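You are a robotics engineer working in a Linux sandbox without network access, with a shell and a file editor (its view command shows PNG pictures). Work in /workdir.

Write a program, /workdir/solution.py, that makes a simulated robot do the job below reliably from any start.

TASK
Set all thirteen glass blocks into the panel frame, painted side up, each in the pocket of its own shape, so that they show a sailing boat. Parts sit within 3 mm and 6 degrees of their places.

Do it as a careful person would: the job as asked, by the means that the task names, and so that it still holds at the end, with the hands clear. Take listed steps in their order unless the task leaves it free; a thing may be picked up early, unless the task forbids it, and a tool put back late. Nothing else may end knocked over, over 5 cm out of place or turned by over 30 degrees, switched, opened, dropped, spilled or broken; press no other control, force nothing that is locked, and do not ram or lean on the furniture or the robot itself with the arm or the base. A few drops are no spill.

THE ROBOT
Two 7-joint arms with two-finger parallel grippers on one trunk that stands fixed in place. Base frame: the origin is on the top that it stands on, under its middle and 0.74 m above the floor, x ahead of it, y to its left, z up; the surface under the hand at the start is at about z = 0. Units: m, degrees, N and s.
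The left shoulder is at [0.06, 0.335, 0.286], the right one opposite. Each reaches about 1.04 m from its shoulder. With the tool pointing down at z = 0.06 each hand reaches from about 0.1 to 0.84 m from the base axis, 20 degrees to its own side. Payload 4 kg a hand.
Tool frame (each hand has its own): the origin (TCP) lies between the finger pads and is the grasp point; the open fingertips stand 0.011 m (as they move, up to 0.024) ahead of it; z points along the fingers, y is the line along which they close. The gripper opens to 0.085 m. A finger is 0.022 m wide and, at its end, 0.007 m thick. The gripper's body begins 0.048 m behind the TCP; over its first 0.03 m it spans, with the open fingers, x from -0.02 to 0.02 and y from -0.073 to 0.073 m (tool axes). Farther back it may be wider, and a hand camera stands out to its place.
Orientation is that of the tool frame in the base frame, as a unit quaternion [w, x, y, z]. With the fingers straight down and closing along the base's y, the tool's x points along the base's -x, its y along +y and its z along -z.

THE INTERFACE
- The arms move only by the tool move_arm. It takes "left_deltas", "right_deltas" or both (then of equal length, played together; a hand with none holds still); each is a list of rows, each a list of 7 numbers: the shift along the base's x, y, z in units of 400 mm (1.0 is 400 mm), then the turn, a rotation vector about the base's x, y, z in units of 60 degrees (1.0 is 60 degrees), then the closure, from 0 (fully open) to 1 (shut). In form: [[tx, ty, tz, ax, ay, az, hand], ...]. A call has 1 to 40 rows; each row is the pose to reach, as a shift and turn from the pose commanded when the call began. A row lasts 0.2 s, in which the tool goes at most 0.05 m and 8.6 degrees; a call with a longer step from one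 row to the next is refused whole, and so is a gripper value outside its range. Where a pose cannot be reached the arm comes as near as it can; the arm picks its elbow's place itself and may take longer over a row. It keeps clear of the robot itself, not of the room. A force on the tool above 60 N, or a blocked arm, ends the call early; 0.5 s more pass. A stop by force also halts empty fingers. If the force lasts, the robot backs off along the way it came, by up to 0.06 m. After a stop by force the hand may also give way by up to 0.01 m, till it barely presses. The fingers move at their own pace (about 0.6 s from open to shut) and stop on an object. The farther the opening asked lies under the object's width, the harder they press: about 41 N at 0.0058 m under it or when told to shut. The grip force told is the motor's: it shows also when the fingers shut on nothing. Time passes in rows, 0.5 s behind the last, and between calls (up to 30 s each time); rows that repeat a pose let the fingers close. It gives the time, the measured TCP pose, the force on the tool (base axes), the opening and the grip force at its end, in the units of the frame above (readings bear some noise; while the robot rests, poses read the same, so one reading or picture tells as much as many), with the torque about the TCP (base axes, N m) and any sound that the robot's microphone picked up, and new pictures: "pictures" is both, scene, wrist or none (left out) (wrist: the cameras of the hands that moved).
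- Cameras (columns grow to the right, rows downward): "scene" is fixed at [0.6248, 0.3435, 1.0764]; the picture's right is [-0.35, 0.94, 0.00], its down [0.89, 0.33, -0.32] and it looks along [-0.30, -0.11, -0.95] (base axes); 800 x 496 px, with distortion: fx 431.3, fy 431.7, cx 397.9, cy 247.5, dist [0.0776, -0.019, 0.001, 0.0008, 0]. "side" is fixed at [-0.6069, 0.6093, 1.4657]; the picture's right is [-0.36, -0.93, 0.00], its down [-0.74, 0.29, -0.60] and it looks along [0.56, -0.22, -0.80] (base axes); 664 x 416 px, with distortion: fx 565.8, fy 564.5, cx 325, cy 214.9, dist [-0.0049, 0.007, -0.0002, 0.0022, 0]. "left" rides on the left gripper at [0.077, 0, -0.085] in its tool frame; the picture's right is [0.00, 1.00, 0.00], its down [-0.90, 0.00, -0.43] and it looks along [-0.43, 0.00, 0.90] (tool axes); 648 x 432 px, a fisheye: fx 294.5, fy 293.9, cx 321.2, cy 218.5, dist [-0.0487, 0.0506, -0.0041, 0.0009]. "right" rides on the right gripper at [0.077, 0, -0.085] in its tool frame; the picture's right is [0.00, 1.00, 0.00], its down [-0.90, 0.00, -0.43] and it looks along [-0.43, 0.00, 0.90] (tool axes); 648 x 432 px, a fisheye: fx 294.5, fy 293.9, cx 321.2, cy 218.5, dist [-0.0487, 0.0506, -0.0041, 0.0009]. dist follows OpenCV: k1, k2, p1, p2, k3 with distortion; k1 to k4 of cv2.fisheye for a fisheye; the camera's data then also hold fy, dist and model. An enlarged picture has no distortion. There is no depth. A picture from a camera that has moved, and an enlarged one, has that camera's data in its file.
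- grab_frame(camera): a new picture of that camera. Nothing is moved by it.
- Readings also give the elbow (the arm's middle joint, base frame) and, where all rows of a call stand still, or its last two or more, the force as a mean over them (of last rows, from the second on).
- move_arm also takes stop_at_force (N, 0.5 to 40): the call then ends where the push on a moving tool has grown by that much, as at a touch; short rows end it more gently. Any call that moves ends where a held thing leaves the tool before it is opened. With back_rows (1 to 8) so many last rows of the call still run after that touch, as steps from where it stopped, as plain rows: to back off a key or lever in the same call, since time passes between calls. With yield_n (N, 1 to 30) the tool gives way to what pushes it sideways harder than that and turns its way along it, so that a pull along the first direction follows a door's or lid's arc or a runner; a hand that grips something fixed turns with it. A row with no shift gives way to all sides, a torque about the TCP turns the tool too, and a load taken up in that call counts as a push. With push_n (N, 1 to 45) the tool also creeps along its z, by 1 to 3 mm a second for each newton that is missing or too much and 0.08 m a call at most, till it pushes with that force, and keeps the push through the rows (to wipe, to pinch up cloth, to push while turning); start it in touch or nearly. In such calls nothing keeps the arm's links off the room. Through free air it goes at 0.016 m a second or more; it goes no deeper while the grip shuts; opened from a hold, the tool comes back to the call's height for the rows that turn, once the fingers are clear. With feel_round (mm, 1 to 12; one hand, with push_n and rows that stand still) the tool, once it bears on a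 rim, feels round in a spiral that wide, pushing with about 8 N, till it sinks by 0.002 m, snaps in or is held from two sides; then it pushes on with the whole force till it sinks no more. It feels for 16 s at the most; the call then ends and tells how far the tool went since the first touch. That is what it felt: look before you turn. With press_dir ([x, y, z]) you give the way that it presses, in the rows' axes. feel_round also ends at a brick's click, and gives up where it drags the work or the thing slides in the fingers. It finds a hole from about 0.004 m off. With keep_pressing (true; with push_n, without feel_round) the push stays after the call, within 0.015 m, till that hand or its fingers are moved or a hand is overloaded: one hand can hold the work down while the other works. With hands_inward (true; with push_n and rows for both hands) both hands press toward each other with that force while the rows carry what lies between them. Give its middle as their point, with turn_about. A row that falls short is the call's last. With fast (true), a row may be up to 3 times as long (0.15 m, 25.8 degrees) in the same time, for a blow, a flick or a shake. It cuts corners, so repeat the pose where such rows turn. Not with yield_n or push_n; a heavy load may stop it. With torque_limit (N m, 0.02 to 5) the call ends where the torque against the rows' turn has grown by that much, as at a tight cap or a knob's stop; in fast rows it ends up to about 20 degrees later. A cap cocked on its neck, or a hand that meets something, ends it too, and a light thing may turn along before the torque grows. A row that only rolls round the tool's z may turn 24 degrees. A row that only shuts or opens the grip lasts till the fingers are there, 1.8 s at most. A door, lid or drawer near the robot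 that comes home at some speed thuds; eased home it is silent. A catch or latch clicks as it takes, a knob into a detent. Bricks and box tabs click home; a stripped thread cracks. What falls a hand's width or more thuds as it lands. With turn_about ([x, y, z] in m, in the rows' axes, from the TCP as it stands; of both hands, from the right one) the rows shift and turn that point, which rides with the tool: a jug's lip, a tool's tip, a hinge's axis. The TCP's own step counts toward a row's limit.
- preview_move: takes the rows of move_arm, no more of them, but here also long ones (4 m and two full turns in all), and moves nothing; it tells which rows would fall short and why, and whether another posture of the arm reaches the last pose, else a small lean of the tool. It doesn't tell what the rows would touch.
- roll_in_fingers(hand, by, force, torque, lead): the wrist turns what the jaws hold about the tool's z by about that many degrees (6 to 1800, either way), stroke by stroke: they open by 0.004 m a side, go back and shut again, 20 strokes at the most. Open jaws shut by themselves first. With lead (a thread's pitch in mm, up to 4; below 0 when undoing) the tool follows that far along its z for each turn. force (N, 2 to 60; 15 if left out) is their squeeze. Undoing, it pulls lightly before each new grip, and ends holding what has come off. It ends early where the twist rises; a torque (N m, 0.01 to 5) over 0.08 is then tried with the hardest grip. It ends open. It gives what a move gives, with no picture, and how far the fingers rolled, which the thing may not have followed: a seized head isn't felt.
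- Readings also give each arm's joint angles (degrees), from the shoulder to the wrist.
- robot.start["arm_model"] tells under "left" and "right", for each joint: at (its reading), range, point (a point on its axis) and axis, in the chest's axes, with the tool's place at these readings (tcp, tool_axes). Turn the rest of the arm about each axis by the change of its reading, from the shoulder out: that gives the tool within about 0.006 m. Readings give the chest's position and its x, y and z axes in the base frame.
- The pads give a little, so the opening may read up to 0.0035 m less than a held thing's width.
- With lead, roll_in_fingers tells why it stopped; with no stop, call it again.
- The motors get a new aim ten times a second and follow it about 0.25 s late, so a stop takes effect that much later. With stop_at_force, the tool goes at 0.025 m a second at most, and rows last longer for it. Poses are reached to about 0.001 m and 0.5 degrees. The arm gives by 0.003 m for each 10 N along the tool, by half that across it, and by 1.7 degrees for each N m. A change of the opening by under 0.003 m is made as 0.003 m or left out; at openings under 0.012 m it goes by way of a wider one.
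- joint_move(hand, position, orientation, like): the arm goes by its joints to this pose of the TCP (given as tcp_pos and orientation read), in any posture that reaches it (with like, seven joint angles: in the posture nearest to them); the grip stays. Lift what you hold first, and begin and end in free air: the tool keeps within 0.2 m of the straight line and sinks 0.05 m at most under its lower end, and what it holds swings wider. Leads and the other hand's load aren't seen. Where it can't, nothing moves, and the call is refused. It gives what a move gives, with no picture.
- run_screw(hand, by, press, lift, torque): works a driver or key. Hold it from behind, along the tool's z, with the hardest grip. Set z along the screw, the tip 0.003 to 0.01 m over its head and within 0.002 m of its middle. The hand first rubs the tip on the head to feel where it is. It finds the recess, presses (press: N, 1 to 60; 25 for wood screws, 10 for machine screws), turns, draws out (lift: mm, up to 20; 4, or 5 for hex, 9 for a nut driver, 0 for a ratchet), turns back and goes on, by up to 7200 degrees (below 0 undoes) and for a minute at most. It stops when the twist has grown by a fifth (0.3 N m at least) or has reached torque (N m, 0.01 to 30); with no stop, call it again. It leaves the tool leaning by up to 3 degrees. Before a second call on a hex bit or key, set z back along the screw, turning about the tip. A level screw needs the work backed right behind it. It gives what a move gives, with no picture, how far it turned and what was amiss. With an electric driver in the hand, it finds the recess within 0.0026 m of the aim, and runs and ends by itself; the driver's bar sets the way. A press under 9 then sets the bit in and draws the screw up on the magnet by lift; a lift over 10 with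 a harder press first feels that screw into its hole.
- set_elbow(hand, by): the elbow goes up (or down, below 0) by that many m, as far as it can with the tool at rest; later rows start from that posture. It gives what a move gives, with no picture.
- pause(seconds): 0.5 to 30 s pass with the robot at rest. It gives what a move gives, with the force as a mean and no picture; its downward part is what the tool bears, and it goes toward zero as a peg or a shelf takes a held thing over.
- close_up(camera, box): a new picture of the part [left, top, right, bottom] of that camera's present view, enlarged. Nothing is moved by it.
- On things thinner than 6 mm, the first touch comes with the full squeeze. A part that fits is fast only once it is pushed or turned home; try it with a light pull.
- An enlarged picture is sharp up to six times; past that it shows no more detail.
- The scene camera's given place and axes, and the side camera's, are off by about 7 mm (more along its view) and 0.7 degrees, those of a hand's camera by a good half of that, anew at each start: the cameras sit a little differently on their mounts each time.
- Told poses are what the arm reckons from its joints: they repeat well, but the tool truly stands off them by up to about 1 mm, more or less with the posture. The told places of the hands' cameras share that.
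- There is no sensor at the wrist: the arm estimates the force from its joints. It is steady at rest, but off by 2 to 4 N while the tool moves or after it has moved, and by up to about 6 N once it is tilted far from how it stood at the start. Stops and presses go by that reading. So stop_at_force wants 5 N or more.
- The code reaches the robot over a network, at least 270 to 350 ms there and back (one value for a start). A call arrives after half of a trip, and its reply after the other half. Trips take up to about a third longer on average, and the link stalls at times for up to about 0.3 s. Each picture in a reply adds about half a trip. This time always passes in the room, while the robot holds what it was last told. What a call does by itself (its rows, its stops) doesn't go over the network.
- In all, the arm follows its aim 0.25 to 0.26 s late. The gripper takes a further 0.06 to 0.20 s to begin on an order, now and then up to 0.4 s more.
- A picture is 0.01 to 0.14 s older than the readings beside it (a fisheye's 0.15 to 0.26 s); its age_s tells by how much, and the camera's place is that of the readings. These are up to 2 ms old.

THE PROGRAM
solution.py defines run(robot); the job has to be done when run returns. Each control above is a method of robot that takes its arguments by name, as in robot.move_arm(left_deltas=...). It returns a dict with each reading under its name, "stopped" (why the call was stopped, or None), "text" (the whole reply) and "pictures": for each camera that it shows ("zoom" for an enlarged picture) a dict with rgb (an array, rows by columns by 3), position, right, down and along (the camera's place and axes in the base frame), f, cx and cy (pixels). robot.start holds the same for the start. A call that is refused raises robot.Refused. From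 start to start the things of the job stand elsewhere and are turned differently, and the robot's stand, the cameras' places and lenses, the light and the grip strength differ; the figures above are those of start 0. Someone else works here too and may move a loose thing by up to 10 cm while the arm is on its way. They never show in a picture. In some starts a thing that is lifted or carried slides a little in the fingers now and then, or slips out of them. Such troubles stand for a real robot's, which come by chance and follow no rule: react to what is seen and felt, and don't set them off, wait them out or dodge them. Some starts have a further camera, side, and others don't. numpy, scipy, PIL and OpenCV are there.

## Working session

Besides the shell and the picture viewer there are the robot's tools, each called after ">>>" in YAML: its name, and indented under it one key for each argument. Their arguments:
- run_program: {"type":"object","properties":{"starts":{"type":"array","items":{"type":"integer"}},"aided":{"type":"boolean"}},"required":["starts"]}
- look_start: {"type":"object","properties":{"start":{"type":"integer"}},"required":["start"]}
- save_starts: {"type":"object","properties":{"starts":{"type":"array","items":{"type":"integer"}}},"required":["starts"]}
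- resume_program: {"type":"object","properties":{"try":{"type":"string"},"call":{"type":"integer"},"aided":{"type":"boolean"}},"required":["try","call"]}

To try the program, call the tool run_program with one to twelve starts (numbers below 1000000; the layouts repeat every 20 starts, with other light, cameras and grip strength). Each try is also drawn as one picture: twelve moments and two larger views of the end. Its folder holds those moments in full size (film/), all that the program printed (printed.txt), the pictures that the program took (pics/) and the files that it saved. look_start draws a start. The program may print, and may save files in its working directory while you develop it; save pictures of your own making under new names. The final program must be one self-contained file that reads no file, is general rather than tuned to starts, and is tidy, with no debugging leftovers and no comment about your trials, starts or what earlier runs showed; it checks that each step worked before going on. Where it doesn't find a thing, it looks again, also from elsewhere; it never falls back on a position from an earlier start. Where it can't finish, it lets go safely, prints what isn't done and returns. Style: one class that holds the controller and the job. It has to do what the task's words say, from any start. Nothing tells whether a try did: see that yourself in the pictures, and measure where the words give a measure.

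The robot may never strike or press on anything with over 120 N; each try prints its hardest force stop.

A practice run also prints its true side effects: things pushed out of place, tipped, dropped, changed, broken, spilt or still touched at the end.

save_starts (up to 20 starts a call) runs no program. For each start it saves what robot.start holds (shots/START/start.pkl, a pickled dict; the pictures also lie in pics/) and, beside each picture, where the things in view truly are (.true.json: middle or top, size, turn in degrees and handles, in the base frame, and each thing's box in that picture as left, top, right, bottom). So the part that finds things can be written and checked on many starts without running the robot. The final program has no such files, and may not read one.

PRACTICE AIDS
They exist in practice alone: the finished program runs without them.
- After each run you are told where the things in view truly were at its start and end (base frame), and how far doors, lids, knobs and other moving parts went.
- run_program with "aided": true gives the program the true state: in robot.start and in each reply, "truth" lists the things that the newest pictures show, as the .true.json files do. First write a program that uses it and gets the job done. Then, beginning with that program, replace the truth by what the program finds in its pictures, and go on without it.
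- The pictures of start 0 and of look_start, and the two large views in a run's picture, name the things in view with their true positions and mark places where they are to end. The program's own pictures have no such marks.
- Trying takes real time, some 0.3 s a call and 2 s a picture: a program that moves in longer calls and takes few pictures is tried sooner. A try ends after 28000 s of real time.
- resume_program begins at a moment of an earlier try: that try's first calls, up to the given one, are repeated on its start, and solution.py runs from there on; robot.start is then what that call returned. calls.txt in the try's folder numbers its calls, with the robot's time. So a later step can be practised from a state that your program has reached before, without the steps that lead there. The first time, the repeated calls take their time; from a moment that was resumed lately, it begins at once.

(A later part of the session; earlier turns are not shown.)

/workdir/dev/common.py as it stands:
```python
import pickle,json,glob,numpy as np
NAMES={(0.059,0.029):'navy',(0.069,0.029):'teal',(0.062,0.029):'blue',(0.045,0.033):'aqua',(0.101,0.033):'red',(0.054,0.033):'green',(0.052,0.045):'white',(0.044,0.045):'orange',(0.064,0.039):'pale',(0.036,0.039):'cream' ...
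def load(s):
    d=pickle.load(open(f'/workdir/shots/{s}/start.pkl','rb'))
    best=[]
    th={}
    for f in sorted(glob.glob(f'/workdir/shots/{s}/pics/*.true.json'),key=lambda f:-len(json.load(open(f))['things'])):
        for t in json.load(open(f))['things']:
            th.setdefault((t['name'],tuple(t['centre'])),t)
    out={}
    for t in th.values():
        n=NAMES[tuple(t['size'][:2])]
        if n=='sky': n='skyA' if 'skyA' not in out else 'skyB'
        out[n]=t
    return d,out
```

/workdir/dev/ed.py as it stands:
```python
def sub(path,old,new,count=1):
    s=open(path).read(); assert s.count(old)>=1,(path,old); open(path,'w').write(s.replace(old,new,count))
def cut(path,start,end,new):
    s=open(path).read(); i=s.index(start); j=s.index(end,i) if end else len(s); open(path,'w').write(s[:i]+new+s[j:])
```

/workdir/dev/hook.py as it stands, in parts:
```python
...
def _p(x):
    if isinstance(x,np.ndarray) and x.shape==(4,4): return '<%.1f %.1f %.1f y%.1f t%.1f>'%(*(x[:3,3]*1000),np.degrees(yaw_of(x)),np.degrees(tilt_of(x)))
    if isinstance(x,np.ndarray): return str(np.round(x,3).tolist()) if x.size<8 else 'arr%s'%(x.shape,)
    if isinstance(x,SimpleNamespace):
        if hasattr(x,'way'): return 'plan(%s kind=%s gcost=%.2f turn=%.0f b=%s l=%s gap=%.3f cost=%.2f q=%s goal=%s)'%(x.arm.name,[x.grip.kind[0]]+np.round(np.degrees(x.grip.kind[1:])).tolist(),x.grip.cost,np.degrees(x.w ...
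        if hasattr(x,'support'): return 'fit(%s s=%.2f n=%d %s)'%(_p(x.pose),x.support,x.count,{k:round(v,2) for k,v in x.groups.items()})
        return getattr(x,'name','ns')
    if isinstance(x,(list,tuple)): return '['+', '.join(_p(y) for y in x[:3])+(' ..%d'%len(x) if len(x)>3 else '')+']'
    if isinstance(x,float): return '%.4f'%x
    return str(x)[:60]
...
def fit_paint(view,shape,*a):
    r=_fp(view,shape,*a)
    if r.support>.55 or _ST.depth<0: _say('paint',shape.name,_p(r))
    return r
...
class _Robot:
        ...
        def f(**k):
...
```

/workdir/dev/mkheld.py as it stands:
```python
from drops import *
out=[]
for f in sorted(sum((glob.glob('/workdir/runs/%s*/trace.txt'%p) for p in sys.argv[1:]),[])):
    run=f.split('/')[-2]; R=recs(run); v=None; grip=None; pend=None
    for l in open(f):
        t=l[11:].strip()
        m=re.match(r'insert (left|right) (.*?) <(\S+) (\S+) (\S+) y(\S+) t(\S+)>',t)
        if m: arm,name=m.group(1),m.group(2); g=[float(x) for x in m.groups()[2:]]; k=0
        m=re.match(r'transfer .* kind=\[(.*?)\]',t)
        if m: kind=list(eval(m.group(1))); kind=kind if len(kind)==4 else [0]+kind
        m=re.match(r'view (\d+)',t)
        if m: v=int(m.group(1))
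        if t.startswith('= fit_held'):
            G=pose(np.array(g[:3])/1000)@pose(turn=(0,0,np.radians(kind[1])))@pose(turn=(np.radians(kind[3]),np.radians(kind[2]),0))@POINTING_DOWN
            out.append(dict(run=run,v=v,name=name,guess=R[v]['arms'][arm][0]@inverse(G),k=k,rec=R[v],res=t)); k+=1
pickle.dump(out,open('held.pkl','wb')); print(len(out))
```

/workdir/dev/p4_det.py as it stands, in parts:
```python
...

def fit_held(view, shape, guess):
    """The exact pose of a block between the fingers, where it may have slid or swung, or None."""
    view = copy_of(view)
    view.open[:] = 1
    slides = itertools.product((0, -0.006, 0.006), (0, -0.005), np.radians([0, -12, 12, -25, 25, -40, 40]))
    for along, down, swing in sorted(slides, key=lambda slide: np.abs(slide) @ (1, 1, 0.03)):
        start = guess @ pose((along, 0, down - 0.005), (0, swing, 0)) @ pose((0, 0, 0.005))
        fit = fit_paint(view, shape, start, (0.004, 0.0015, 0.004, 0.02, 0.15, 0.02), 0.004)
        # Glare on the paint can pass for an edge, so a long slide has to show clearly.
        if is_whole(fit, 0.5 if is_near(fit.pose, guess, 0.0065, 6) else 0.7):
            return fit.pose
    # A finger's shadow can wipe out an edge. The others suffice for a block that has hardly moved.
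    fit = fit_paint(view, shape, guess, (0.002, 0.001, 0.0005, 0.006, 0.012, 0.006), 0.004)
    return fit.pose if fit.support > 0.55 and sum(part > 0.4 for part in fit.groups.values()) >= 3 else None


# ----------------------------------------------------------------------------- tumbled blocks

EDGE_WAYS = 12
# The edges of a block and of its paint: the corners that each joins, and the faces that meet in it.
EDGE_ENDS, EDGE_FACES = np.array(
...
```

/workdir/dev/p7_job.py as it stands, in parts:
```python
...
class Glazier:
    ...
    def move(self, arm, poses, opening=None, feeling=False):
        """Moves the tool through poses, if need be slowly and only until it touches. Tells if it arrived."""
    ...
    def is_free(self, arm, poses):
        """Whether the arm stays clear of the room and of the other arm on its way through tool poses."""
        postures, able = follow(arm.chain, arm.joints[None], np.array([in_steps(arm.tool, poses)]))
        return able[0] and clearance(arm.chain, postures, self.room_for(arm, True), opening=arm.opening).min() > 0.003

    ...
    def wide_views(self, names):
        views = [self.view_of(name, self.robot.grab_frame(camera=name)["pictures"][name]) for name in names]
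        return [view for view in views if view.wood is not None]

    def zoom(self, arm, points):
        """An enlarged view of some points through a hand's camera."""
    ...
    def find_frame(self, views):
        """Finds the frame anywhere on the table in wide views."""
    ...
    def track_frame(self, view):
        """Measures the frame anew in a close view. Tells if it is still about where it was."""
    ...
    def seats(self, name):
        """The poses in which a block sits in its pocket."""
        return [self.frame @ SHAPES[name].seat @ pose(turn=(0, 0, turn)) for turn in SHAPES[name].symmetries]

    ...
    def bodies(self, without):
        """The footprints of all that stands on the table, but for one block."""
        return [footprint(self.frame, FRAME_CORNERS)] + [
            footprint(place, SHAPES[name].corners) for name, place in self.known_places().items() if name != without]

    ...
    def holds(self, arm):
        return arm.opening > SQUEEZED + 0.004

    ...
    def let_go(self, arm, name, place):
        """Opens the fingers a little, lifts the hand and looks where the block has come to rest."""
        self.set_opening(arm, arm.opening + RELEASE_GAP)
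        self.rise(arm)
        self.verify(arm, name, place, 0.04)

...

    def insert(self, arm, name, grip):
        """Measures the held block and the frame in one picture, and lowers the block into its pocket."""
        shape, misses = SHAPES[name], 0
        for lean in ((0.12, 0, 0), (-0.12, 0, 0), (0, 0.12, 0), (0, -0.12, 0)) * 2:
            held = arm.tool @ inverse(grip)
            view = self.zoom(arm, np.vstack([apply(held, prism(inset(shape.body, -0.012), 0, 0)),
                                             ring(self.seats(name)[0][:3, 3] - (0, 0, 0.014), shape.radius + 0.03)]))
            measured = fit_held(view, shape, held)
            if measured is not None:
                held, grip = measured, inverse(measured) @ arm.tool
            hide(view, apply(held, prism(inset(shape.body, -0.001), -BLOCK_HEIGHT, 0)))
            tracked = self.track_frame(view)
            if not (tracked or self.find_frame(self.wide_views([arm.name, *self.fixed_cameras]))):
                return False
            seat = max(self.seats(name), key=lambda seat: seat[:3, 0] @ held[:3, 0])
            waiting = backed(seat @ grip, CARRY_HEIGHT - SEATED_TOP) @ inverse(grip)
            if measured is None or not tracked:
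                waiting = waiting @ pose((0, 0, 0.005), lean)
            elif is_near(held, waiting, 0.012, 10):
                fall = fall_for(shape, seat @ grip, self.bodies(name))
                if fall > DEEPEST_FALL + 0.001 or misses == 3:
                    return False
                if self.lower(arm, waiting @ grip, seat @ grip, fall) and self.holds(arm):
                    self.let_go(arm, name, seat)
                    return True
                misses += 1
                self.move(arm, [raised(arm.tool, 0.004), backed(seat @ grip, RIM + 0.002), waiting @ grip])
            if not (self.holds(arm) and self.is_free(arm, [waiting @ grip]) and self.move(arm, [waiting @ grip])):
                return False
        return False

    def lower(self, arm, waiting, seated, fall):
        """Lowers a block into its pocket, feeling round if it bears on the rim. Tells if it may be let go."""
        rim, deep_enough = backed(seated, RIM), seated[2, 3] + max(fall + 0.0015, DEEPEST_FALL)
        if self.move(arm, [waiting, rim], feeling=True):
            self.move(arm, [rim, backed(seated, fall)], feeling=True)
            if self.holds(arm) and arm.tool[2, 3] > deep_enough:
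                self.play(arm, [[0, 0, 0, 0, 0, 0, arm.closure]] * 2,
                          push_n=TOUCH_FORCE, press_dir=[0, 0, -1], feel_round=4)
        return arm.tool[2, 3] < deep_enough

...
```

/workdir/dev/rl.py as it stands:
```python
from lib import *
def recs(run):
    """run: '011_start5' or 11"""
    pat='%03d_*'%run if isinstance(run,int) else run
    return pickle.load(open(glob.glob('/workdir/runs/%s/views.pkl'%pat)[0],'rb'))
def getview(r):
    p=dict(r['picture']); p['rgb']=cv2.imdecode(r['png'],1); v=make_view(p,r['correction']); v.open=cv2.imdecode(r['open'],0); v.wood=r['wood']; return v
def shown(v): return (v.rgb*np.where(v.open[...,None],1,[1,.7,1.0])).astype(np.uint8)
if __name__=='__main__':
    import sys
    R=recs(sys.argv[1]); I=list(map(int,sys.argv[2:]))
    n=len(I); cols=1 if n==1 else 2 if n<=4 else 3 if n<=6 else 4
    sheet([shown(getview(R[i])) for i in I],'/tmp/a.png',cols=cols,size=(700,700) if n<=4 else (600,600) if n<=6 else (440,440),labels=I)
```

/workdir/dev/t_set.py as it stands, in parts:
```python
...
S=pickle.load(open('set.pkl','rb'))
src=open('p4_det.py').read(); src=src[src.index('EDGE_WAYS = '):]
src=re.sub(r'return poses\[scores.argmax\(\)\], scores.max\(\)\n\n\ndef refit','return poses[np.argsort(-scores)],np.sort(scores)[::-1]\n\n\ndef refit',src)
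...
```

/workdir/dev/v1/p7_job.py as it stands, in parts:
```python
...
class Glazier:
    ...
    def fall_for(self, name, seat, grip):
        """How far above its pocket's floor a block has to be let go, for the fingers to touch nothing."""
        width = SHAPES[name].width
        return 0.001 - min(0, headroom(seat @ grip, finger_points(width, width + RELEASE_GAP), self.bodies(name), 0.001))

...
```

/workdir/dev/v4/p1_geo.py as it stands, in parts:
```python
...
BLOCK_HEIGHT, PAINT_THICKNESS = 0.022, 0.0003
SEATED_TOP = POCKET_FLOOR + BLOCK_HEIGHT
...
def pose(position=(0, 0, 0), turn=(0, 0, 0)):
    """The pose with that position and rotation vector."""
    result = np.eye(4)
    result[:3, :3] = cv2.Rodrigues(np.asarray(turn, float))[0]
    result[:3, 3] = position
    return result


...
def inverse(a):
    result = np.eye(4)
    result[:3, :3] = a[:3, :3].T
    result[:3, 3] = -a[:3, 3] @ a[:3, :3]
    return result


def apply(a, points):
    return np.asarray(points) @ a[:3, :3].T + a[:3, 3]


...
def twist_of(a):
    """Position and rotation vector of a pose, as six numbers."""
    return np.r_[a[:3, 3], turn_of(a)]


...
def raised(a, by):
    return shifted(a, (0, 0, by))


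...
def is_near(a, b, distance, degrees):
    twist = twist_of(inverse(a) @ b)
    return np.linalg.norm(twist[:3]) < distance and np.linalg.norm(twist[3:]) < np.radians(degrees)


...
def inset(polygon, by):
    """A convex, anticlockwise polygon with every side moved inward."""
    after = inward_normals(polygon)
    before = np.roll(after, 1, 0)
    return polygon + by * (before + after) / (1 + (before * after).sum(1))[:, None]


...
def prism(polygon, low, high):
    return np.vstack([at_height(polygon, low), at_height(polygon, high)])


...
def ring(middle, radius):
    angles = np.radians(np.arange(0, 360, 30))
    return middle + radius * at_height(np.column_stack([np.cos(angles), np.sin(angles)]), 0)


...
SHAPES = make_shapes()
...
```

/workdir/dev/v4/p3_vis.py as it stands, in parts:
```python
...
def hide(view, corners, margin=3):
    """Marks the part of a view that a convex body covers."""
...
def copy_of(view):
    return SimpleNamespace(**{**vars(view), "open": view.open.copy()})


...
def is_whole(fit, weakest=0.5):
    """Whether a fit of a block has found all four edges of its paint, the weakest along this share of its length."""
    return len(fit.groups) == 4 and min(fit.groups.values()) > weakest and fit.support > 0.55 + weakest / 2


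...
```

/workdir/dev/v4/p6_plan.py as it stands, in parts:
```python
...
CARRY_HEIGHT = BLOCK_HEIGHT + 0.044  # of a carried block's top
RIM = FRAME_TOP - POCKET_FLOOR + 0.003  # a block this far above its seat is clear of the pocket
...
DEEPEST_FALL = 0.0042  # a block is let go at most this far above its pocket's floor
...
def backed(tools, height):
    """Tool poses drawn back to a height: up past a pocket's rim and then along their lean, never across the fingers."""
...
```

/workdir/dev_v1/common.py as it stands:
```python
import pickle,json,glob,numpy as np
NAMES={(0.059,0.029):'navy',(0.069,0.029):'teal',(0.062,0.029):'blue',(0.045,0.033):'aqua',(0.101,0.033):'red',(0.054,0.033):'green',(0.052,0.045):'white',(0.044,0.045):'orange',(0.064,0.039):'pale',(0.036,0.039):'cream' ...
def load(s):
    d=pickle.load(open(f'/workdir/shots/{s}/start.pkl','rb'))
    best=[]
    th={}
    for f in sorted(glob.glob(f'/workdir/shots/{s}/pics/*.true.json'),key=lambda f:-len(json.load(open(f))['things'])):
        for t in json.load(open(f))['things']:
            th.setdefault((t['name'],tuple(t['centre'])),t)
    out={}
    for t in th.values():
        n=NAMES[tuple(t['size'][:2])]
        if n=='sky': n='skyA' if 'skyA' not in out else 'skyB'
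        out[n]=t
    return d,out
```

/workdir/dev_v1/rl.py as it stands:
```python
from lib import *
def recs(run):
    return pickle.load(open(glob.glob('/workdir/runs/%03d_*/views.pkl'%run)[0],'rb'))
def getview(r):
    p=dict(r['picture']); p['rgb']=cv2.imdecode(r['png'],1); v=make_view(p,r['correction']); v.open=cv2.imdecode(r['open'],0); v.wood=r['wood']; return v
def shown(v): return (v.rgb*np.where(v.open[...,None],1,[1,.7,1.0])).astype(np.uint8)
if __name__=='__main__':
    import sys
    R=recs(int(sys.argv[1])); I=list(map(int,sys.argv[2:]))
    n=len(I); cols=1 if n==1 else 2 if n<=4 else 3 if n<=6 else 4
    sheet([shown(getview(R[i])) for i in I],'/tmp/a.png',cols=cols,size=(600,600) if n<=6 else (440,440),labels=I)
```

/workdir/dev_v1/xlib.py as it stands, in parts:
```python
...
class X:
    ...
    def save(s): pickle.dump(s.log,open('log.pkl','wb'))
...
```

```bash
cd /workdir/dev; cp held.pkl held_old.pkl; python3 mkheld.py 015 018 019; cat > t_h5.py <<'EOF'
from drops import *
H=[h for h in pickle.load(open('held.pkl','rb')) if h['run']!='018_start100' and h['k']==0]
def d(a,b): t=twist_of(inverse(a)@b); return np.r_[t[:3]*1000,np.degrees(t[3:])].round(1)
fp=fit_paint; last=[]
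def fit_paint(*a): r=fp(*a); last.append(r); return r
import lib; lib.fit_paint=fit_paint
E=[]
for i,h in enumerate(H):
    v=getview(h['rec']); sh=SHAPES[h['name']]; last.clear()
    P=fit_held(v,sh,h['guess']); f=last[-1]
    if P is None: print(i,h['run'],h['v'],h['name'],'None'); continue
    e=d(h['guess'],P); E.append([*e,f.support,min(f.groups.values()),len(last)])
    if np.linalg.norm(e[:3])>3 or np.linalg.norm(e[3:])>3.5 or len(last)>1: print(i,h['run'],h['v'],h['name'],len(last),'| %.2f %.2f'%(f.support,min(f.groups.values())),e)
E=np.array(E); np.save('/tmp/E.npy',E); print(len(E),np.percentile(np.abs(E),[50,80,90,95],axis=0).round(2), np.percentile(E[:,6:8],[2,5,10,20],axis=0).round(2),sep='\n')
EOF
OMP_NUM_THREADS=1 python3 t_h5.py
```

```text
339
9 015_start40 78 aqua 1 | 0.87 0.58 [-1.4  0.  -3.3 -0.   1.7 -0. ]
19 015_start42 51 cream 13 | 0.80 0.57 [ 0.3 -0.5  0.3  0.4  0.1  0.4]
32 015_start48 72 cream 13 | 0.88 0.62 [ 0.2 -0.4 -0.6  0.1  0.2  0.3]
39 015_start49 28 white 4 | 0.84 0.67 [-1.2  1.9 -0.  -1.3  0.9 -0. ]
54 018_start101 34 right sky 43 | 0.80 0.44 [-0.3  1.1 -0.7 -0.1  0.2 -0.1]
56 018_start101 40 cream 4 | 0.88 0.57 [ 0.7  0.2 -0.4 -0.2 -0.2  0.5]
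72 018_start102 49 red 1 | 0.94 0.86 [-0.4 -0.6 -5.  -0.3  0.2  0.1]
73 018_start102 52 green 1 | 0.92 0.82 [-0.  -0.4 -5.5 -0.1 -3.8 -0. ]
84 018_start103 43 aqua 18 | 0.80 0.53 [ 0.1  0.6 -0.3 -0.2  0.3 -0.1]
100 018_start105 13 navy 1 | 0.81 0.59 [ 1.4  0.6 -5.  -0.1 -4.   0.2]
102 018_start105 19 blue 1 | 0.88 0.61 [ 3.3  0.1  0.2  0.2 -0.5  0.1]
104 018_start105 25 white 1 | 0.91 0.74 [ 1.9  0.1 -5.2 -0.1 -2.6  0.1]
106 018_start105 31 right sky 43 | 0.85 0.33 [ 3.   0.   0.1  0.   0.  -0.1]
108 018_start105 37 cream 43 | 0.72 0.48 [-1.2  1.3 -0.3  0.1 -0.5  0.1]
112 018_start105 49 green 43 | 0.79 0.59 [ 1.   0.4 -0.3  0.1  0.3  0.1]
113 018_start106 11 navy 43 | 0.97 0.90 [ 1.  -0.1 -0.8 -0.   0.2 -0.2]
115 018_start106 19 blue 12 | 1.00 1.00 [-0.3 -0.3 -0.2  0.2 -0.1 -0.3]
117 018_start106 29 white 43 | 1.00 1.00 [-0.2 -0.5 -1.  -0.2 -0.6 -0. ]
126 018_start107 11 navy 20 | 0.84 0.65 [ 0.7  0.5  0.  -0.   0.5  0.3]
147 018_start108 38 cream 1 | 0.85 0.65 [-1.5  0.  -3.  -1.  -3.8  0.1]
153 018_start109 14 teal 1 | 0.97 0.93 [-2.6 -0.9 -5.9  0.  -1.7  0.1]
158 018_start109 34 right sky 15 | 0.98 0.94 [ 0.7 -0.2  0.2 -0.2  0.9  0.2]
160 018_start109 40 cream 13 | 0.90 0.76 [ 0.4 -0.  -0.5 -0.1 -0.1  0. ]
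162 018_start109 46 aqua 1 | 0.92 0.74 [-1.1 -0.3 -4.4 -0.1  2.8 -0. ]
165 019_start100 15 navy None
167 019_start100 24 blue 1 | 0.83 0.52 [ 1.4  0.  -3.4  0.2 -0.7 -0.1]
169 019_start100 30 white 1 | 0.92 0.71 [-2.3 -1.  -5.9 -0.2 -4.6 -0.3]
170 019_start100 33 orange 43 | 0.72 0.56 [-3.2 -0.5 -0.4 -0.1  0.6 -0.2]
172 019_start100 39 pale blue 1 | 0.94 0.78 [-0.6 -0.9 -3.6 -0.1  0.9 -0.2]
182 019_start110 23 white 13 | 0.93 0.77 [-0.5 -1.  -0.2 -0.3  0.9 -0.1]
188 019_start110 41 aqua 6 | 0.88 0.74 [ 3.1  0.2 -1.   0.   0.3  0.2]
199 019_start111 39 cream 13 | 0.90 0.67 [ 0.1  0.4  0.3 -0.3 -0.6  0.3]
212 019_start112 38 cream 5 | 0.91 0.71 [-1.8  0.4 -0.4 -0.4  0.   0.2]
220 019_start113 22 left sky 43 | 0.88 0.76 [ 0.3 -1.4 -0.2 -0.1  0.1 -0.1]
227 019_start113 43 aqua 3 | 0.92 0.86 [ 0.4 -0.1  0.8  1.1 -0.5  0.1]
230 019_start114 11 navy 20 | 0.88 0.78 [ 1.3 -1.2  0.3 -0.  -0.   0. ]
233 019_start114 20 left sky 43 | 0.80 0.44 [-1.8 -1.1  0.4  0.1 -0.2  0.3]
235 019_start114 26 orange 43 | 0.86 0.41 [-1.5 -1.1  0.2  0.  -0.  -0.1]
238 019_start114 37 cream 9 | 0.80 0.52 [-3.3 -1.  -0.5 -0.7 -4.   0.4]
242 019_start114 49 green 43 | 0.85 0.45 [-1.4 -0.8 -0.1 -0.1 -0.3  0.2]
243 019_start115 11 navy 17 | 0.81 0.64 [ 1.4  0.3 -4.1 -0.9  0.4  0.2]
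246 019_start115 20 left sky 1 | 1.00 1.00 [ 2.1  1.4 -3.3  0.1  5.   0.5]
249 019_start115 32 right sky 4 | 1.00 1.00 [ 1.4  1.  -0.3  0.4 -0.7 -0.3]
255 019_start115 51 green 43 | 1.00 1.00 [-0.8  1.2  0.2 -0.1 -0.6  0.1]
258 019_start116 17 blue 6 | 0.97 0.91 [ 1.8  1.1 -0.7 -0.1 -0.3 -0.1]
262 019_start116 29 right sky 15 | 0.93 0.72 [ 4.9  2.5 -6.5 -0.1 -4.5 -1.5]
276 019_start117 31 right sky 4 | 0.99 0.94 [ 1.2 -0.3 -0.6  0.2 -0.8 -0.1]
278 019_start117 37 cream 15 | 0.90 0.67 [-0.5 -0.4 -0.1 -0.4 -1.6  0.1]
286 019_start118 22 left sky 2 | 0.85 0.59 [-0.3  0.1 -0.8  0.1 -0.1  0. ]
288 019_start118 28 orange 2 | 0.91 0.53 [ 0.2 -0.3 -0.5  0.   0.2 -0.2]
308
[[ 0.6   0.5   0.4   0.2   0.5   0.1   0.93  0.82  1.  ]
 [ 1.4   1.    0.8   0.3   0.8   0.3   0.96  0.91  1.  ]
 [ 1.8   1.2   1.1   0.4   1.1   0.3   0.98  0.94  4.  ]
 [ 2.1   1.3   2.46  0.5   1.7   0.4   0.99  0.97 16.3 ]]
[[0.8  0.52]
 [0.82 0.54]
 [0.85 0.59]
 [0.88 0.67]]
```

```bash
cd /workdir/dev; cat > t_h6.py <<'EOF'
from drops import *
H=[h for h in pickle.load(open('held.pkl','rb')) if h['run']!='018_start100' and h['k']==0]+[h for h in pickle.load(open('held_old.pkl','rb')) if h['k']==0 and not h['run'].startswith('015')]
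def d(a,b): t=twist_of(inverse(a)@b); return np.r_[t[:3]*1000,np.degrees(t[3:])].round(1)
out=[]
for i,h in list(enumerate(H))[int(sys.argv[1])::2]:
    v=getview(h['rec']); v.open[:]=1; sh=SHAPES[h['name']]; g=h['guess']; F=[]
    tight=fit_paint(v,sh,g,(0.002, 0.001, 0.0005, 0.006, 0.012, 0.006), 0.004)
    slides = itertools.product((0, -0.006, 0.006), (0, -0.005), np.radians([0, -12, 12, -25, 25, -40, 40]))
    for along, down, swing in sorted(slides, key=lambda slide: np.abs(slide) @ (1, 1, 0.03)):
        start = g @ pose((along, 0, down - 0.005), (0, swing, 0)) @ pose((0, 0, 0.005))
        F.append([fit_paint(v, sh, start, sp, 0.004) for sp in ((0.004, 0.0015, 0.004, 0.02, 0.15, 0.02),(0.004, 0.001, 0.002, 0.006, 0.05, 0.006))])
    pk=lambda f:np.r_[d(g,f.pose),f.support,min(f.groups.values(),default=0) if len(f.groups)==4 else 0]
    out.append((i,h['run'],h['v'],h['name'],pk(tight),np.array([[pk(f) for f in x] for x in F])))
pickle.dump(out,open('/tmp/h6_%s.pkl'%sys.argv[1],'wb')); print(len(H))
EOF
time (OMP_NUM_THREADS=1 python3 t_h6.py 0 & OMP_NUM_THREADS=1 python3 t_h6.py 1; wait)
```

```text
613
613
real	3m39.046s
user	7m9.715s
sys	0m1.639s
```

```bash
cd /workdir/dev; cat > t_h7.py <<'EOF'
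import pickle,numpy as np
np.set_printoptions(precision=2,suppress=True,linewidth=170)
D=sorted(pickle.load(open('/tmp/h6_0.pkl','rb'))+pickle.load(open('/tmp/h6_1.pkl','rb')),key=lambda x:x[0])
whole=lambda f,w:f[7]>w and f[6]>.55+w/2
def cur(t,F):
    for f in F[:,0]:
        if whole(f,.5 if np.linalg.norm(f[:3])<6.5 and np.linalg.norm(f[3:6])<6 else .7): return f
    return t
def size(f): return np.linalg.norm(f[:3])+.5*np.linalg.norm(f[3:6])
def best(t,F,k):
    A=np.vstack([t[None],F[:,k]]); s=A[:,6]+.3*A[:,7]-.012*np.array([size(a) for a in A]); return A[s.argmax()]
n=0
for i,run,v,name,t,F in D:
    c=cur(t,F); b=best(t,F,1); b0=best(t,F,0)
    if np.abs(c-b)[:3].max()>1.2 or np.abs(c-b)[3:6].max()>3: n+=1; print(i,run[:13],v,name[:7],'cur',c,'new',b,'T %.2f %.2f'%tuple(t[6:]))
print(n)
EOF
python3 t_h7.py | sed -E 's/ +/ /g; s/\[ /[/g' | cut -c1-200
```

```text
165 019_start100 15 navy cur [-0. -2.2 -0. -0. 0.2 -0.1 0.31 0. ] new [-1. -1.2 -8.5 -0. 0.8 -0. 0.9 0.83] T 0.31 0.00
170 019_start100 33 orange cur [-3.2 -0.5 -0.4 -0.1 0.6 -0.2 0.72 0.56] new [0.2 -1.3 -2.7 -0.1 4.2 -0. 0.86 0.5 ] T 0.72 0.56
238 019_start114 37 cream cur [-3.3 -1. -0.5 -0.7 -4. 0.4 0.8 0.52] new [-2. -1. -0.1 -0.1 -0. -0.1 0.93 0.77] T 0.93 0.77
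3
```

```bash
cd /workdir/dev; cat >> t_h7.py <<'EOF'
print('---')
for i,run,v,name,t,F in D:
    if i in(262,243,170,165):
        print(i,run,v,name,'T',t,'best',best(t,F,1)); A=F[:,1]; print(A[np.argsort(-A[:,6])[:5]])
print('--- weak or slid')
for i,run,v,name,t,F in D:
    b=best(t,F,1)
    if b[6]<.78 or b[7]<.4 or abs(b[1])>1.8: print(i,run[:13],v,name[:7],b,'T %.2f %.2f'%tuple(t[6:]))
T=np.array([x[4] for x in D]); B=np.array([best(x[4],x[5],1) for x in D]); slid=np.array([size(b)>4 for b in B])
print('slid',slid.sum(),'tight support of slid',np.sort(T[slid,6])[-8:],np.sort(T[slid,7])[-8:]); print('tight good',((T[:,6]>.88)&(T[:,7]>.6)).mean())
EOF
python3 t_h7.py | sed -E 's/ +/ /g; s/\[ /[/g' | cut -c1-200 | tail -n +5
```

```text
---
165 019_start100 15 navy T [-0. -2.2 -0. -0. 0.2 -0.1 0.31 0. ] best [-1. -1.2 -8.5 -0. 0.8 -0. 0.9 0.83]
[[-1.1 -1.2 -8.5 -0.1 0.9 -0. 0.9 0.83]
 [-1. -1.2 -8.5 -0. 0.8 -0. 0.9 0.83]
 [-1. -1.2 -8.5 -0.1 0.9 -0. 0.9 0.83]
 [1.4 -1.7 -3.9 -0.1 -2.5 -0.4 0.77 0.55]
 [3.1 -1.2 -7.3 0. 8.2 0.2 0.61 0.52]]
170 019_start100 33 orange T [-3.2 -0.5 -0.4 -0.1 0.6 -0.2 0.72 0.56] best [0.2 -1.3 -2.7 -0.1 4.2 -0. 0.86 0.5 ]
[[0.2 -1.3 -2.7 -0.1 4.2 -0. 0.86 0.5 ]
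 [0.1 -1.3 -2.7 -0.1 4.8 -0. 0.86 0.5 ]
 [0.9 -1.1 -3.7 -0.1 3.6 -0.1 0.83 0.38]
 [4.6 0.2 -8.8 -0.1 1.5 -0. 0.75 0.12]
 [3.9 -0. -7.9 -0.1 2. -0. 0.74 0.12]]
243 019_start115 11 navy T [2. 0.2 -0.9 0. -0.5 -0.5 0.66 0.24] best [0.6 0.2 -4.1 -0.1 -0.7 0.2 0.76 0.58]
[[0.6 0.2 -4.1 -0.1 -0.7 0.2 0.76 0.58]
 [0.6 0.2 -4. -0.1 -0.8 0.1 0.73 0.61]
 [5.9 0.4 -3.5 0. 9.1 0. 0.68 0.39]
 [0.4 0.3 -4.5 -0.1 -0.7 0.2 0.65 0.55]
 [0.4 0.3 -4.5 -0.1 -0.7 0.1 0.63 0.48]]
262 019_start116 29 right sky T [-0.8 0.7 -0.2 0.1 0.8 -0. 0.84 0.22] best [4.2 2.3 -5.8 0.2 -3.3 -0.7 0.87 0.44]
[[4.2 2.3 -5.8 0.2 -3.3 -0.7 0.87 0.44]
 [3.5 2.1 -4.9 0.2 -2.9 -0.6 0.85 0.33]
 [0.1 1. -1.2 0.1 0.3 -0.1 0.82 0.11]
 [1.8 1.5 -3.1 0.1 -1. -0.4 0.81 0.06]
 [-2.3 0.6 0.1 0.1 -1.5 -0.5 0.78 0.33]]
--- weak or slid
18 015_start42 44 right s [-0.4 -0.6 1. -0.3 -0.8 -0.2 0.78 0.33] T 0.76 0.37
84 018_start103 43 aqua [0.3 0.6 -0.1 -0. -0. -0. 0.78 0.42] T 0.78 0.42
106 018_start105 31 right s [3. 0. 0.1 0. 0. -0.1 0.86 0.39] T 0.85 0.33
108 018_start105 37 cream [-1.2 1.3 -0.3 0.1 -0.5 0.1 0.72 0.48] T 0.72 0.48
126 018_start107 11 navy [0.3 0.5 0.1 -0. 0. 0.3 0.76 0.18] T 0.76 0.18
147 018_start108 38 cream [-1.6 -0. -3. -0.2 -3.5 -0. 0.77 0.35] T 0.28 0.04
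230 019_start114 11 navy [1.4 -1.2 0.3 0. -0.1 0. 0.77 0.47] T 0.77 0.41
243 019_start115 11 navy [0.6 0.2 -4.1 -0.1 -0.7 0.2 0.76 0.58] T 0.66 0.24
262 019_start116 29 right s [4.2 2.3 -5.8 0.2 -3.3 -0.7 0.87 0.44] T 0.84 0.22
278 019_start117 37 cream [-0.4 -0.4 -0. -0. -0.4 -0.1 0.72 0.3 ] T 0.72 0.30
354 011_start5 32 right s [1. -1. -0.3 0. -0.2 -0. 0.83 0.33] T 0.82 0.28
355 011_start5 42 right s [0.9 -0.7 -0.7 0. -1.2 -0.3 0.75 0.39] T 0.75 0.39
357 011_start5 50 cream [1.1 0. -1.2 -0.1 -2.5 0. 0.68 0.29] T 0.37 0.08
472 013_start34 30 orange [2.6 0. 0.6 0.1 0.2 0. 0.88 0.35] T 0.88 0.35
522 013_start38 22 left sk [-2. 0.4 -0.4 0. 0.6 0.1 0.73 0.33] T 0.73 0.33
529 013_start38 43 aqua [-0.4 0.4 -0.3 -0. 1.6 -0.1 0.78 0.47] T 0.76 0.37
572 016_start44 10 navy [0.6 0.6 -0.5 0. -0.1 -0.3 0.8 0.29] T 0.80 0.29
581 016_start44 45 cream [2.2 1.1 0.1 0. 0.1 0.2 0.82 0.38] T 0.82 0.38
591 016_start45 33 orange [0.6 0.5 0.2 0.1 0.5 0.1 0.82 0.35] T 0.81 0.31
592 016_start45 39 right s [1.1 0.7 0.2 0.1 -0.4 -0.2 0.89 0.39] T 0.89 0.39
slid 26 tight support of slid [0.75 0.76 0.78 0.81 0.81 0.82 0.84 0.86] [0.24 0.27 0.27 0.28 0.31 0.31 0.56 0.59]
tight good 0.7308319738988581
```

```bash
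cd /workdir/dev; python3 - <<'EOF'
from ed import *
cut('p4_det.py','def fit_held(','# ----------------------------------------------------------------------------- tumbled','''def fit_held(view, shape, guess):
    """The best fit of a block between the fingers, where it may have slid or swung, or None."""
    def merit(fit):
        change = twist_of(inverse(guess) @ fit.pose)
        return (fit.support + 0.3 * min(fit.groups.values(), default=0)
                - 12 * np.linalg.norm(change[:3]) - 0.35 * min(np.linalg.norm(change[3:]), 0.2))

    view = copy_of(view)
    view.open[:] = 1
    fits = [fit_paint(view, shape, guess, (0.002, 0.001, 0.0005, 0.006, 0.012, 0.006), 0.004)]
    slides = itertools.product((0, -0.006, 0.006), (0, -0.004, -0.008), np.radians([0, -10, 10, -22, 22, -36, 36]))
    for along, down, swing in () if is_whole(fits[0], 0.7) else slides:
        start = guess @ pose((along, 0, down - 0.005), (0, swing, 0)) @ pose((0, 0, 0.005))
        fits.append(fit_paint(view, shape, start, (0.004, 0.001, 0.002, 0.006, 0.05, 0.006), 0.004))
    fit = max(fits, key=merit)
    # Glare or a finger's shadow can wipe out one edge.
    return fit if fit.support > 0.6 and sum(part > 0.4 for part in fit.groups.values()) >= 3 else None


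''')
cut('p7_job.py','    def insert(','    def lower(','''    def insert(self, arm, name, grip):
        """Measures the held block and the frame in one picture, and lowers the block into its pocket.

        Where the block shows badly and not as expected, the hand leans for another picture.
        """
        shape, misses, expected = SHAPES[name], 0, [inverse(grip)]
        for lean in ((0.12, 0, 0), (-0.12, 0, 0), (0, 0.12, 0), (0, -0.12, 0)) * 2:
            held, sure = arm.tool @ inverse(grip), False
            view = self.zoom(arm, np.vstack([apply(held, prism(inset(shape.body, -0.012), 0, 0)),
                                             ring(self.seats(name)[0][:3, 3] - (0, 0, 0.014), shape.radius + 0.03)]))
            if fit := fit_held(view, shape, held):
                sure = is_whole(fit, 0.7) or any(is_near(arm.tool @ each, fit.pose, 0.003, 3) for each in expected)
                expected.append(inverse(arm.tool) @ fit.pose)
            if sure:
                held, grip = fit.pose, inverse(fit.pose) @ arm.tool
            hide(view, apply(held, prism(inset(shape.body, -0.001), -BLOCK_HEIGHT, 0)))
            tracked = self.track_frame(view)
            if not (tracked or self.find_frame(self.wide_views([arm.name, *self.fixed_cameras]))):
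                return False
            seat = max(self.seats(name), key=lambda seat: seat[:3, 0] @ held[:3, 0])
            waiting = backed(seat @ grip, CARRY_HEIGHT - SEATED_TOP) @ inverse(grip)
            if not (sure and tracked):
                waiting = waiting @ pose((0, 0, 0.005), lean)
            elif is_near(held, waiting, 0.012, 10):
                fall = fall_for(shape, seat @ grip, self.bodies(name))
                if fall > DEEPEST_FALL + 0.001 or misses == 3:
                    return False
                if self.lower(arm, waiting @ grip, seat @ grip, fall) and self.holds(arm):
                    self.let_go(arm, name, seat)
                    return True
                misses += 1
                self.move(arm, [raised(arm.tool, 0.004), backed(seat @ grip, RIM + 0.002), waiting @ grip])
            if not (self.holds(arm) and self.is_free(arm, [waiting @ grip]) and self.move(arm, [waiting @ grip])):
                return False
        return False

''')
EOF
cat > t_h5.py <<'EOF'
from drops import *
H=[h for h in pickle.load(open('held.pkl','rb')) if h['run']!='018_start100' and h['k']==0]+[h for h in pickle.load(open('held_old.pkl','rb')) if h['k']==0 and not h['run'].startswith('015')]
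def d(a,b): t=twist_of(inverse(a)@b); return np.r_[t[:3]*1000,np.degrees(t[3:])].round(1)
n=0
for i,h in list(enumerate(H))[int(sys.argv[1])::2]:
    v=getview(h['rec']); sh=SHAPES[h['name']]
    f=fit_held(v,sh,h['guess'])
    if f is None: print(i,h['run'],h['v'],h['name'],'None'); continue
    e=d(h['guess'],f.pose); sure=is_whole(f,.7) or is_near(f.pose,h['guess'],.003,3)
    if not sure or np.linalg.norm(e[:3])>3 or np.linalg.norm(e[3:])>3: print(i,h['run'],h['v'],h['name'],'sure' if sure else 'DOUBT','%.2f %.2f'%(f.support,min(f.groups.values())),e)
EOF
time (OMP_NUM_THREADS=1 python3 t_h5.py 0 & OMP_NUM_THREADS=1 python3 t_h5.py 1; wait) | sort -n | sed -E 's/ +/ /g'
```

```text
9 015_start40 78 aqua DOUBT 0.87 0.58 [-1.3 0. -3.3 0. 1.5 0. ]
47 015_start49 104 green sure 0.94 0.91 [ 0.5 0.5 -0.9 0. -3.4 -0.2]
69 018_start102 37 cream DOUBT 0.90 0.67 [-1.2 -0.3 -2.7 0. -2.9 -0. ]
72 018_start102 49 red sure 0.94 0.86 [-0.4 -0.6 -4.9 -0.1 0. 0.1]
73 018_start102 52 green sure 0.93 0.82 [-0.1 -0.4 -5.6 -0. -3.6 -0. ]
100 018_start105 13 navy DOUBT 0.81 0.56 [ 1.5 0.6 -4.8 -0. -5.1 0.1]
102 018_start105 19 blue DOUBT 0.88 0.61 [ 3.3 0.1 0.1 0. -0.3 0.1]
104 018_start105 25 white sure 0.92 0.74 [ 1.9 0.1 -5.3 -0. -2.3 0.1]
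147 018_start108 38 cream DOUBT 0.77 0.35 [-1.6 -0. -3. -0.2 -3.5 -0. ]
153 018_start109 14 teal sure 0.97 0.93 [-2.7 -0.9 -5.9 0. -0.7 -0. ]
162 018_start109 46 aqua sure 0.93 0.78 [-1. -0.3 -4.5 -0. 2.6 -0. ]
165 019_start100 15 navy DOUBT 0.90 0.83 [-1. -1.2 -8.5 -0. 0.8 -0. ]
167 019_start100 24 blue DOUBT 0.86 0.58 [ 1.2 0. -3.5 0.1 -0.4 -0. ]
169 019_start100 30 white sure 0.93 0.77 [-2.3 -1. -6. -0. -5. -0.2]
170 019_start100 33 orange DOUBT 0.86 0.50 [ 0.2 -1.3 -2.7 -0.1 4.2 -0. ]
172 019_start100 39 pale blue sure 0.95 0.81 [-0.6 -0.9 -3.6 -0. 0.7 -0.2]
188 019_start110 41 aqua DOUBT 0.90 0.74 [ 3.2 0.2 -0.9 0. 0.1 0.2]
243 019_start115 11 navy DOUBT 0.80 0.64 [ 0.1 0.3 -4. -0. 2. 0.2]
246 019_start115 20 left sky sure 1.00 1.00 [ 2.1 1.4 -3.3 -0. 4.6 0.4]
262 019_start116 29 right sky DOUBT 0.88 0.50 [ 3.9 2.2 -5.5 0.2 -2.9 -0.6]
321 011_start11 51 green sure 0.93 0.85 [ 3.3 -0.8 0.2 0. -0.5 -0.1]
325 011_start2 22 left sky sure 0.98 0.88 [-1.1 0.7 -4.2 -0.1 1.7 0.2]
349 011_start5 17 teal DOUBT 0.85 0.61 [-1. -0.7 -5.5 -0. -2.3 -0.1]
424 012_start29 40 yellow sure 0.97 0.92 [ 0.3 -0.2 -4.9 0. 0.3 -0. ]
430 012_start30 17 blue DOUBT 0.85 0.76 [-0.5 0.7 -4.4 -0. -1.2 -0.1]
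488 013_start35 40 cream sure 1.00 1.00 [-1.4 -0.2 -2.9 -0.1 -4.2 0.1]
490 013_start35 46 aqua sure 1.00 1.00 [ 0.2 0.3 -4.5 0. 1.2 -0. ]
517 013_start37 48 red sure 0.97 0.93 [-0.6 -0.3 -4. -0. 0.3 -0.2]
522 013_start38 22 left sky DOUBT 0.77 0.44 [-3.5 0.3 -0.3 -0. -1.6 -0.2]
575 016_start44 22 left sky sure 1.00 1.00 [-0.8 0.9 -4.6 0. 3.1 0.1]
602 016_start46 21 left sky sure 0.94 0.89 [-0.3 0.2 -3.2 0. 2.2 0.2]
real	1m5.351s
user	2m7.187s
sys	0m1.337s
```

```bash
cd /workdir/dev; python3 - <<'EOF'
from ed import *
sub('p4_det.py','''    slides = itertools.product((0, -0.006, 0.006), (0, -0.004, -0.008), np.radians([0, -10, 10, -22, 22, -36, 36]))
''','''    slides = itertools.product((0, -0.006, 0.006), (0.004, 0, -0.004, -0.008), np.radians([0, -10, 10, -25, 25]))
''')
sub('hook.py',"if r.support>.55 or _ST.depth<0:","if r.support>.55 and a[1][1]!=0.001 or _ST.depth<0:")
sub('hook.py',"    if isinstance(x,SimpleNamespace):","    if isinstance(x,SimpleNamespace):")
EOF
(OMP_NUM_THREADS=1 python3 t_h5.py 0 & OMP_NUM_THREADS=1 python3 t_h5.py 1; wait) | sort -n | sed -E 's/ +/ /g' | awk '{print $1,$(NF-9),$(NF-8),$(NF-7)}' | tr '\n' ';'; python3 build.py; cat story.py | head -40
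```

```text
9 DOUBT 0.87 0.58;47 sure 0.94 0.91;69 DOUBT 0.90 0.67;72 red sure 0.94;73 sure 0.93 0.82;100 DOUBT 0.81 0.56;102 blue DOUBT 0.88;104 sure 0.92 0.74;106 sure 0.93 0.72;147 cream DOUBT 0.89;153 sure 0.97 0.93;162 sure 0.93 0.78;165 DOUBT 0.90 0.83;167 0.86 0.58 [;169 white sure 0.93;170 0.86 0.50 [;172 blue sure 0.95;188 DOUBT 0.90 0.74;235 DOUBT 0.88 0.65;243 DOUBT 0.80 0.64;246 sure 1.00 1.00;321 sure 0.93 0.85;325 sky sure 0.98;349 teal DOUBT 0.85;357 DOUBT 0.77 0.52;424 0.97 0.92 [;430 blue DOUBT 0.85;475 sure 0.96 0.88;488 sure 1.00 1.00;490 1.00 1.00 [;517 red sure 0.97;522 sky DOUBT 0.77;575 sky sure 1.00;579 cream DOUBT 0.87;581 sure 0.96 0.85;602 sky sure 0.94;1874 lines
import sys,glob,re
f=glob.glob('/workdir/runs/%s/trace.txt'%sys.argv[1])[0]; lo=int(sys.argv[2]) if len(sys.argv)>2 else 0; hi=int(sys.argv[3]) if len(sys.argv)>3 else 9999
from drops import *
R=recs(sys.argv[1]); v=0; name=None; out=[]
for l in open(f):
    l=l.rstrip(); t=l[11:].strip()
    try: n=int(l[:4])
    except: continue
    m=re.match(r'view (\d+)',t)
    if m: v=int(m.group(1))
    if not lo<=n<=hi: continue
    m=re.match(r'transfer (.*) plan\((\w+) kind=(.*?) gcost.*gap=(\S+) cost=(\S+).*goal=<(\S+) (\S+) (\S+) y\S+ t(\S+)>',t)
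    if m: name=m.group(1); print('\n%d T %s %s%s g%s c%s'%(n,name,m.group(2)[0],m.group(3).replace('.0','').replace(' ',''),m.group(4)[2:],m.group(5)),'' if abs(float(m.group(8))-29)<.8 and float(m.group(9))<1 else 'RELAY t'+m.group(9),end=' '); continue
    if t.startswith('DROP'): print('DROP',end=' ')
    elif 'left the tool' in t: print('SLIP',end=' ')
    elif 'STOP' in t: print('STOP(%s)'%t.split('STOP')[1][:28],end=' ')
    elif 'feel_round' in t: print('FEEL',end=' ')
    elif t.startswith('look_for'): name=re.match(r'look_for (.*?) <',t).group(1); print('look(%s)'%name,end=' ')
    elif t.startswith(('search ','check_panel')): print('\n',t,end=' ')
    elif re.match(r'= (fit_tumbled|refit_tumbled|fit_held|take|lower|insert|is_free|in_reach|travel|stand_back|look_for|find_frame|search|relay_plan).*-> (None|False)',t): print('!'+t.split()[1]+('@%d'%v if 'fit' in t.split()[1] else ''),end=' ')
    elif t.startswith('= fit_tumbled'): print('tumbled@%d'%v,end=' ')
    elif t.startswith('note '+str(name)):
        m=re.search(r'<(\S+) (\S+) (\S+) y(\S+) t(\S+)>',t); tr=tmatch(R[v]['truth'],name) if R[v]['truth'] else None
        z,ti=float(m.group(3)),float(m.group(5))
        if 'SEATED' in t: print('SEATED',end=' ')
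        elif abs(z-22)<2 and ti<3: print('flat',end=' ')
        else: print('z%.0f/t%.0f'%(z,ti),end=' ')
        if tr and (abs(tr['tilt']-ti)>3.5 or ti<3 and abs(tr['foot_top_z'][1]*1000-z)>2.5): print('[TRUE t%d top%.0f]'%(tr['tilt'],tr['foot_top_z'][1]*1000),end=' ')
print()
```

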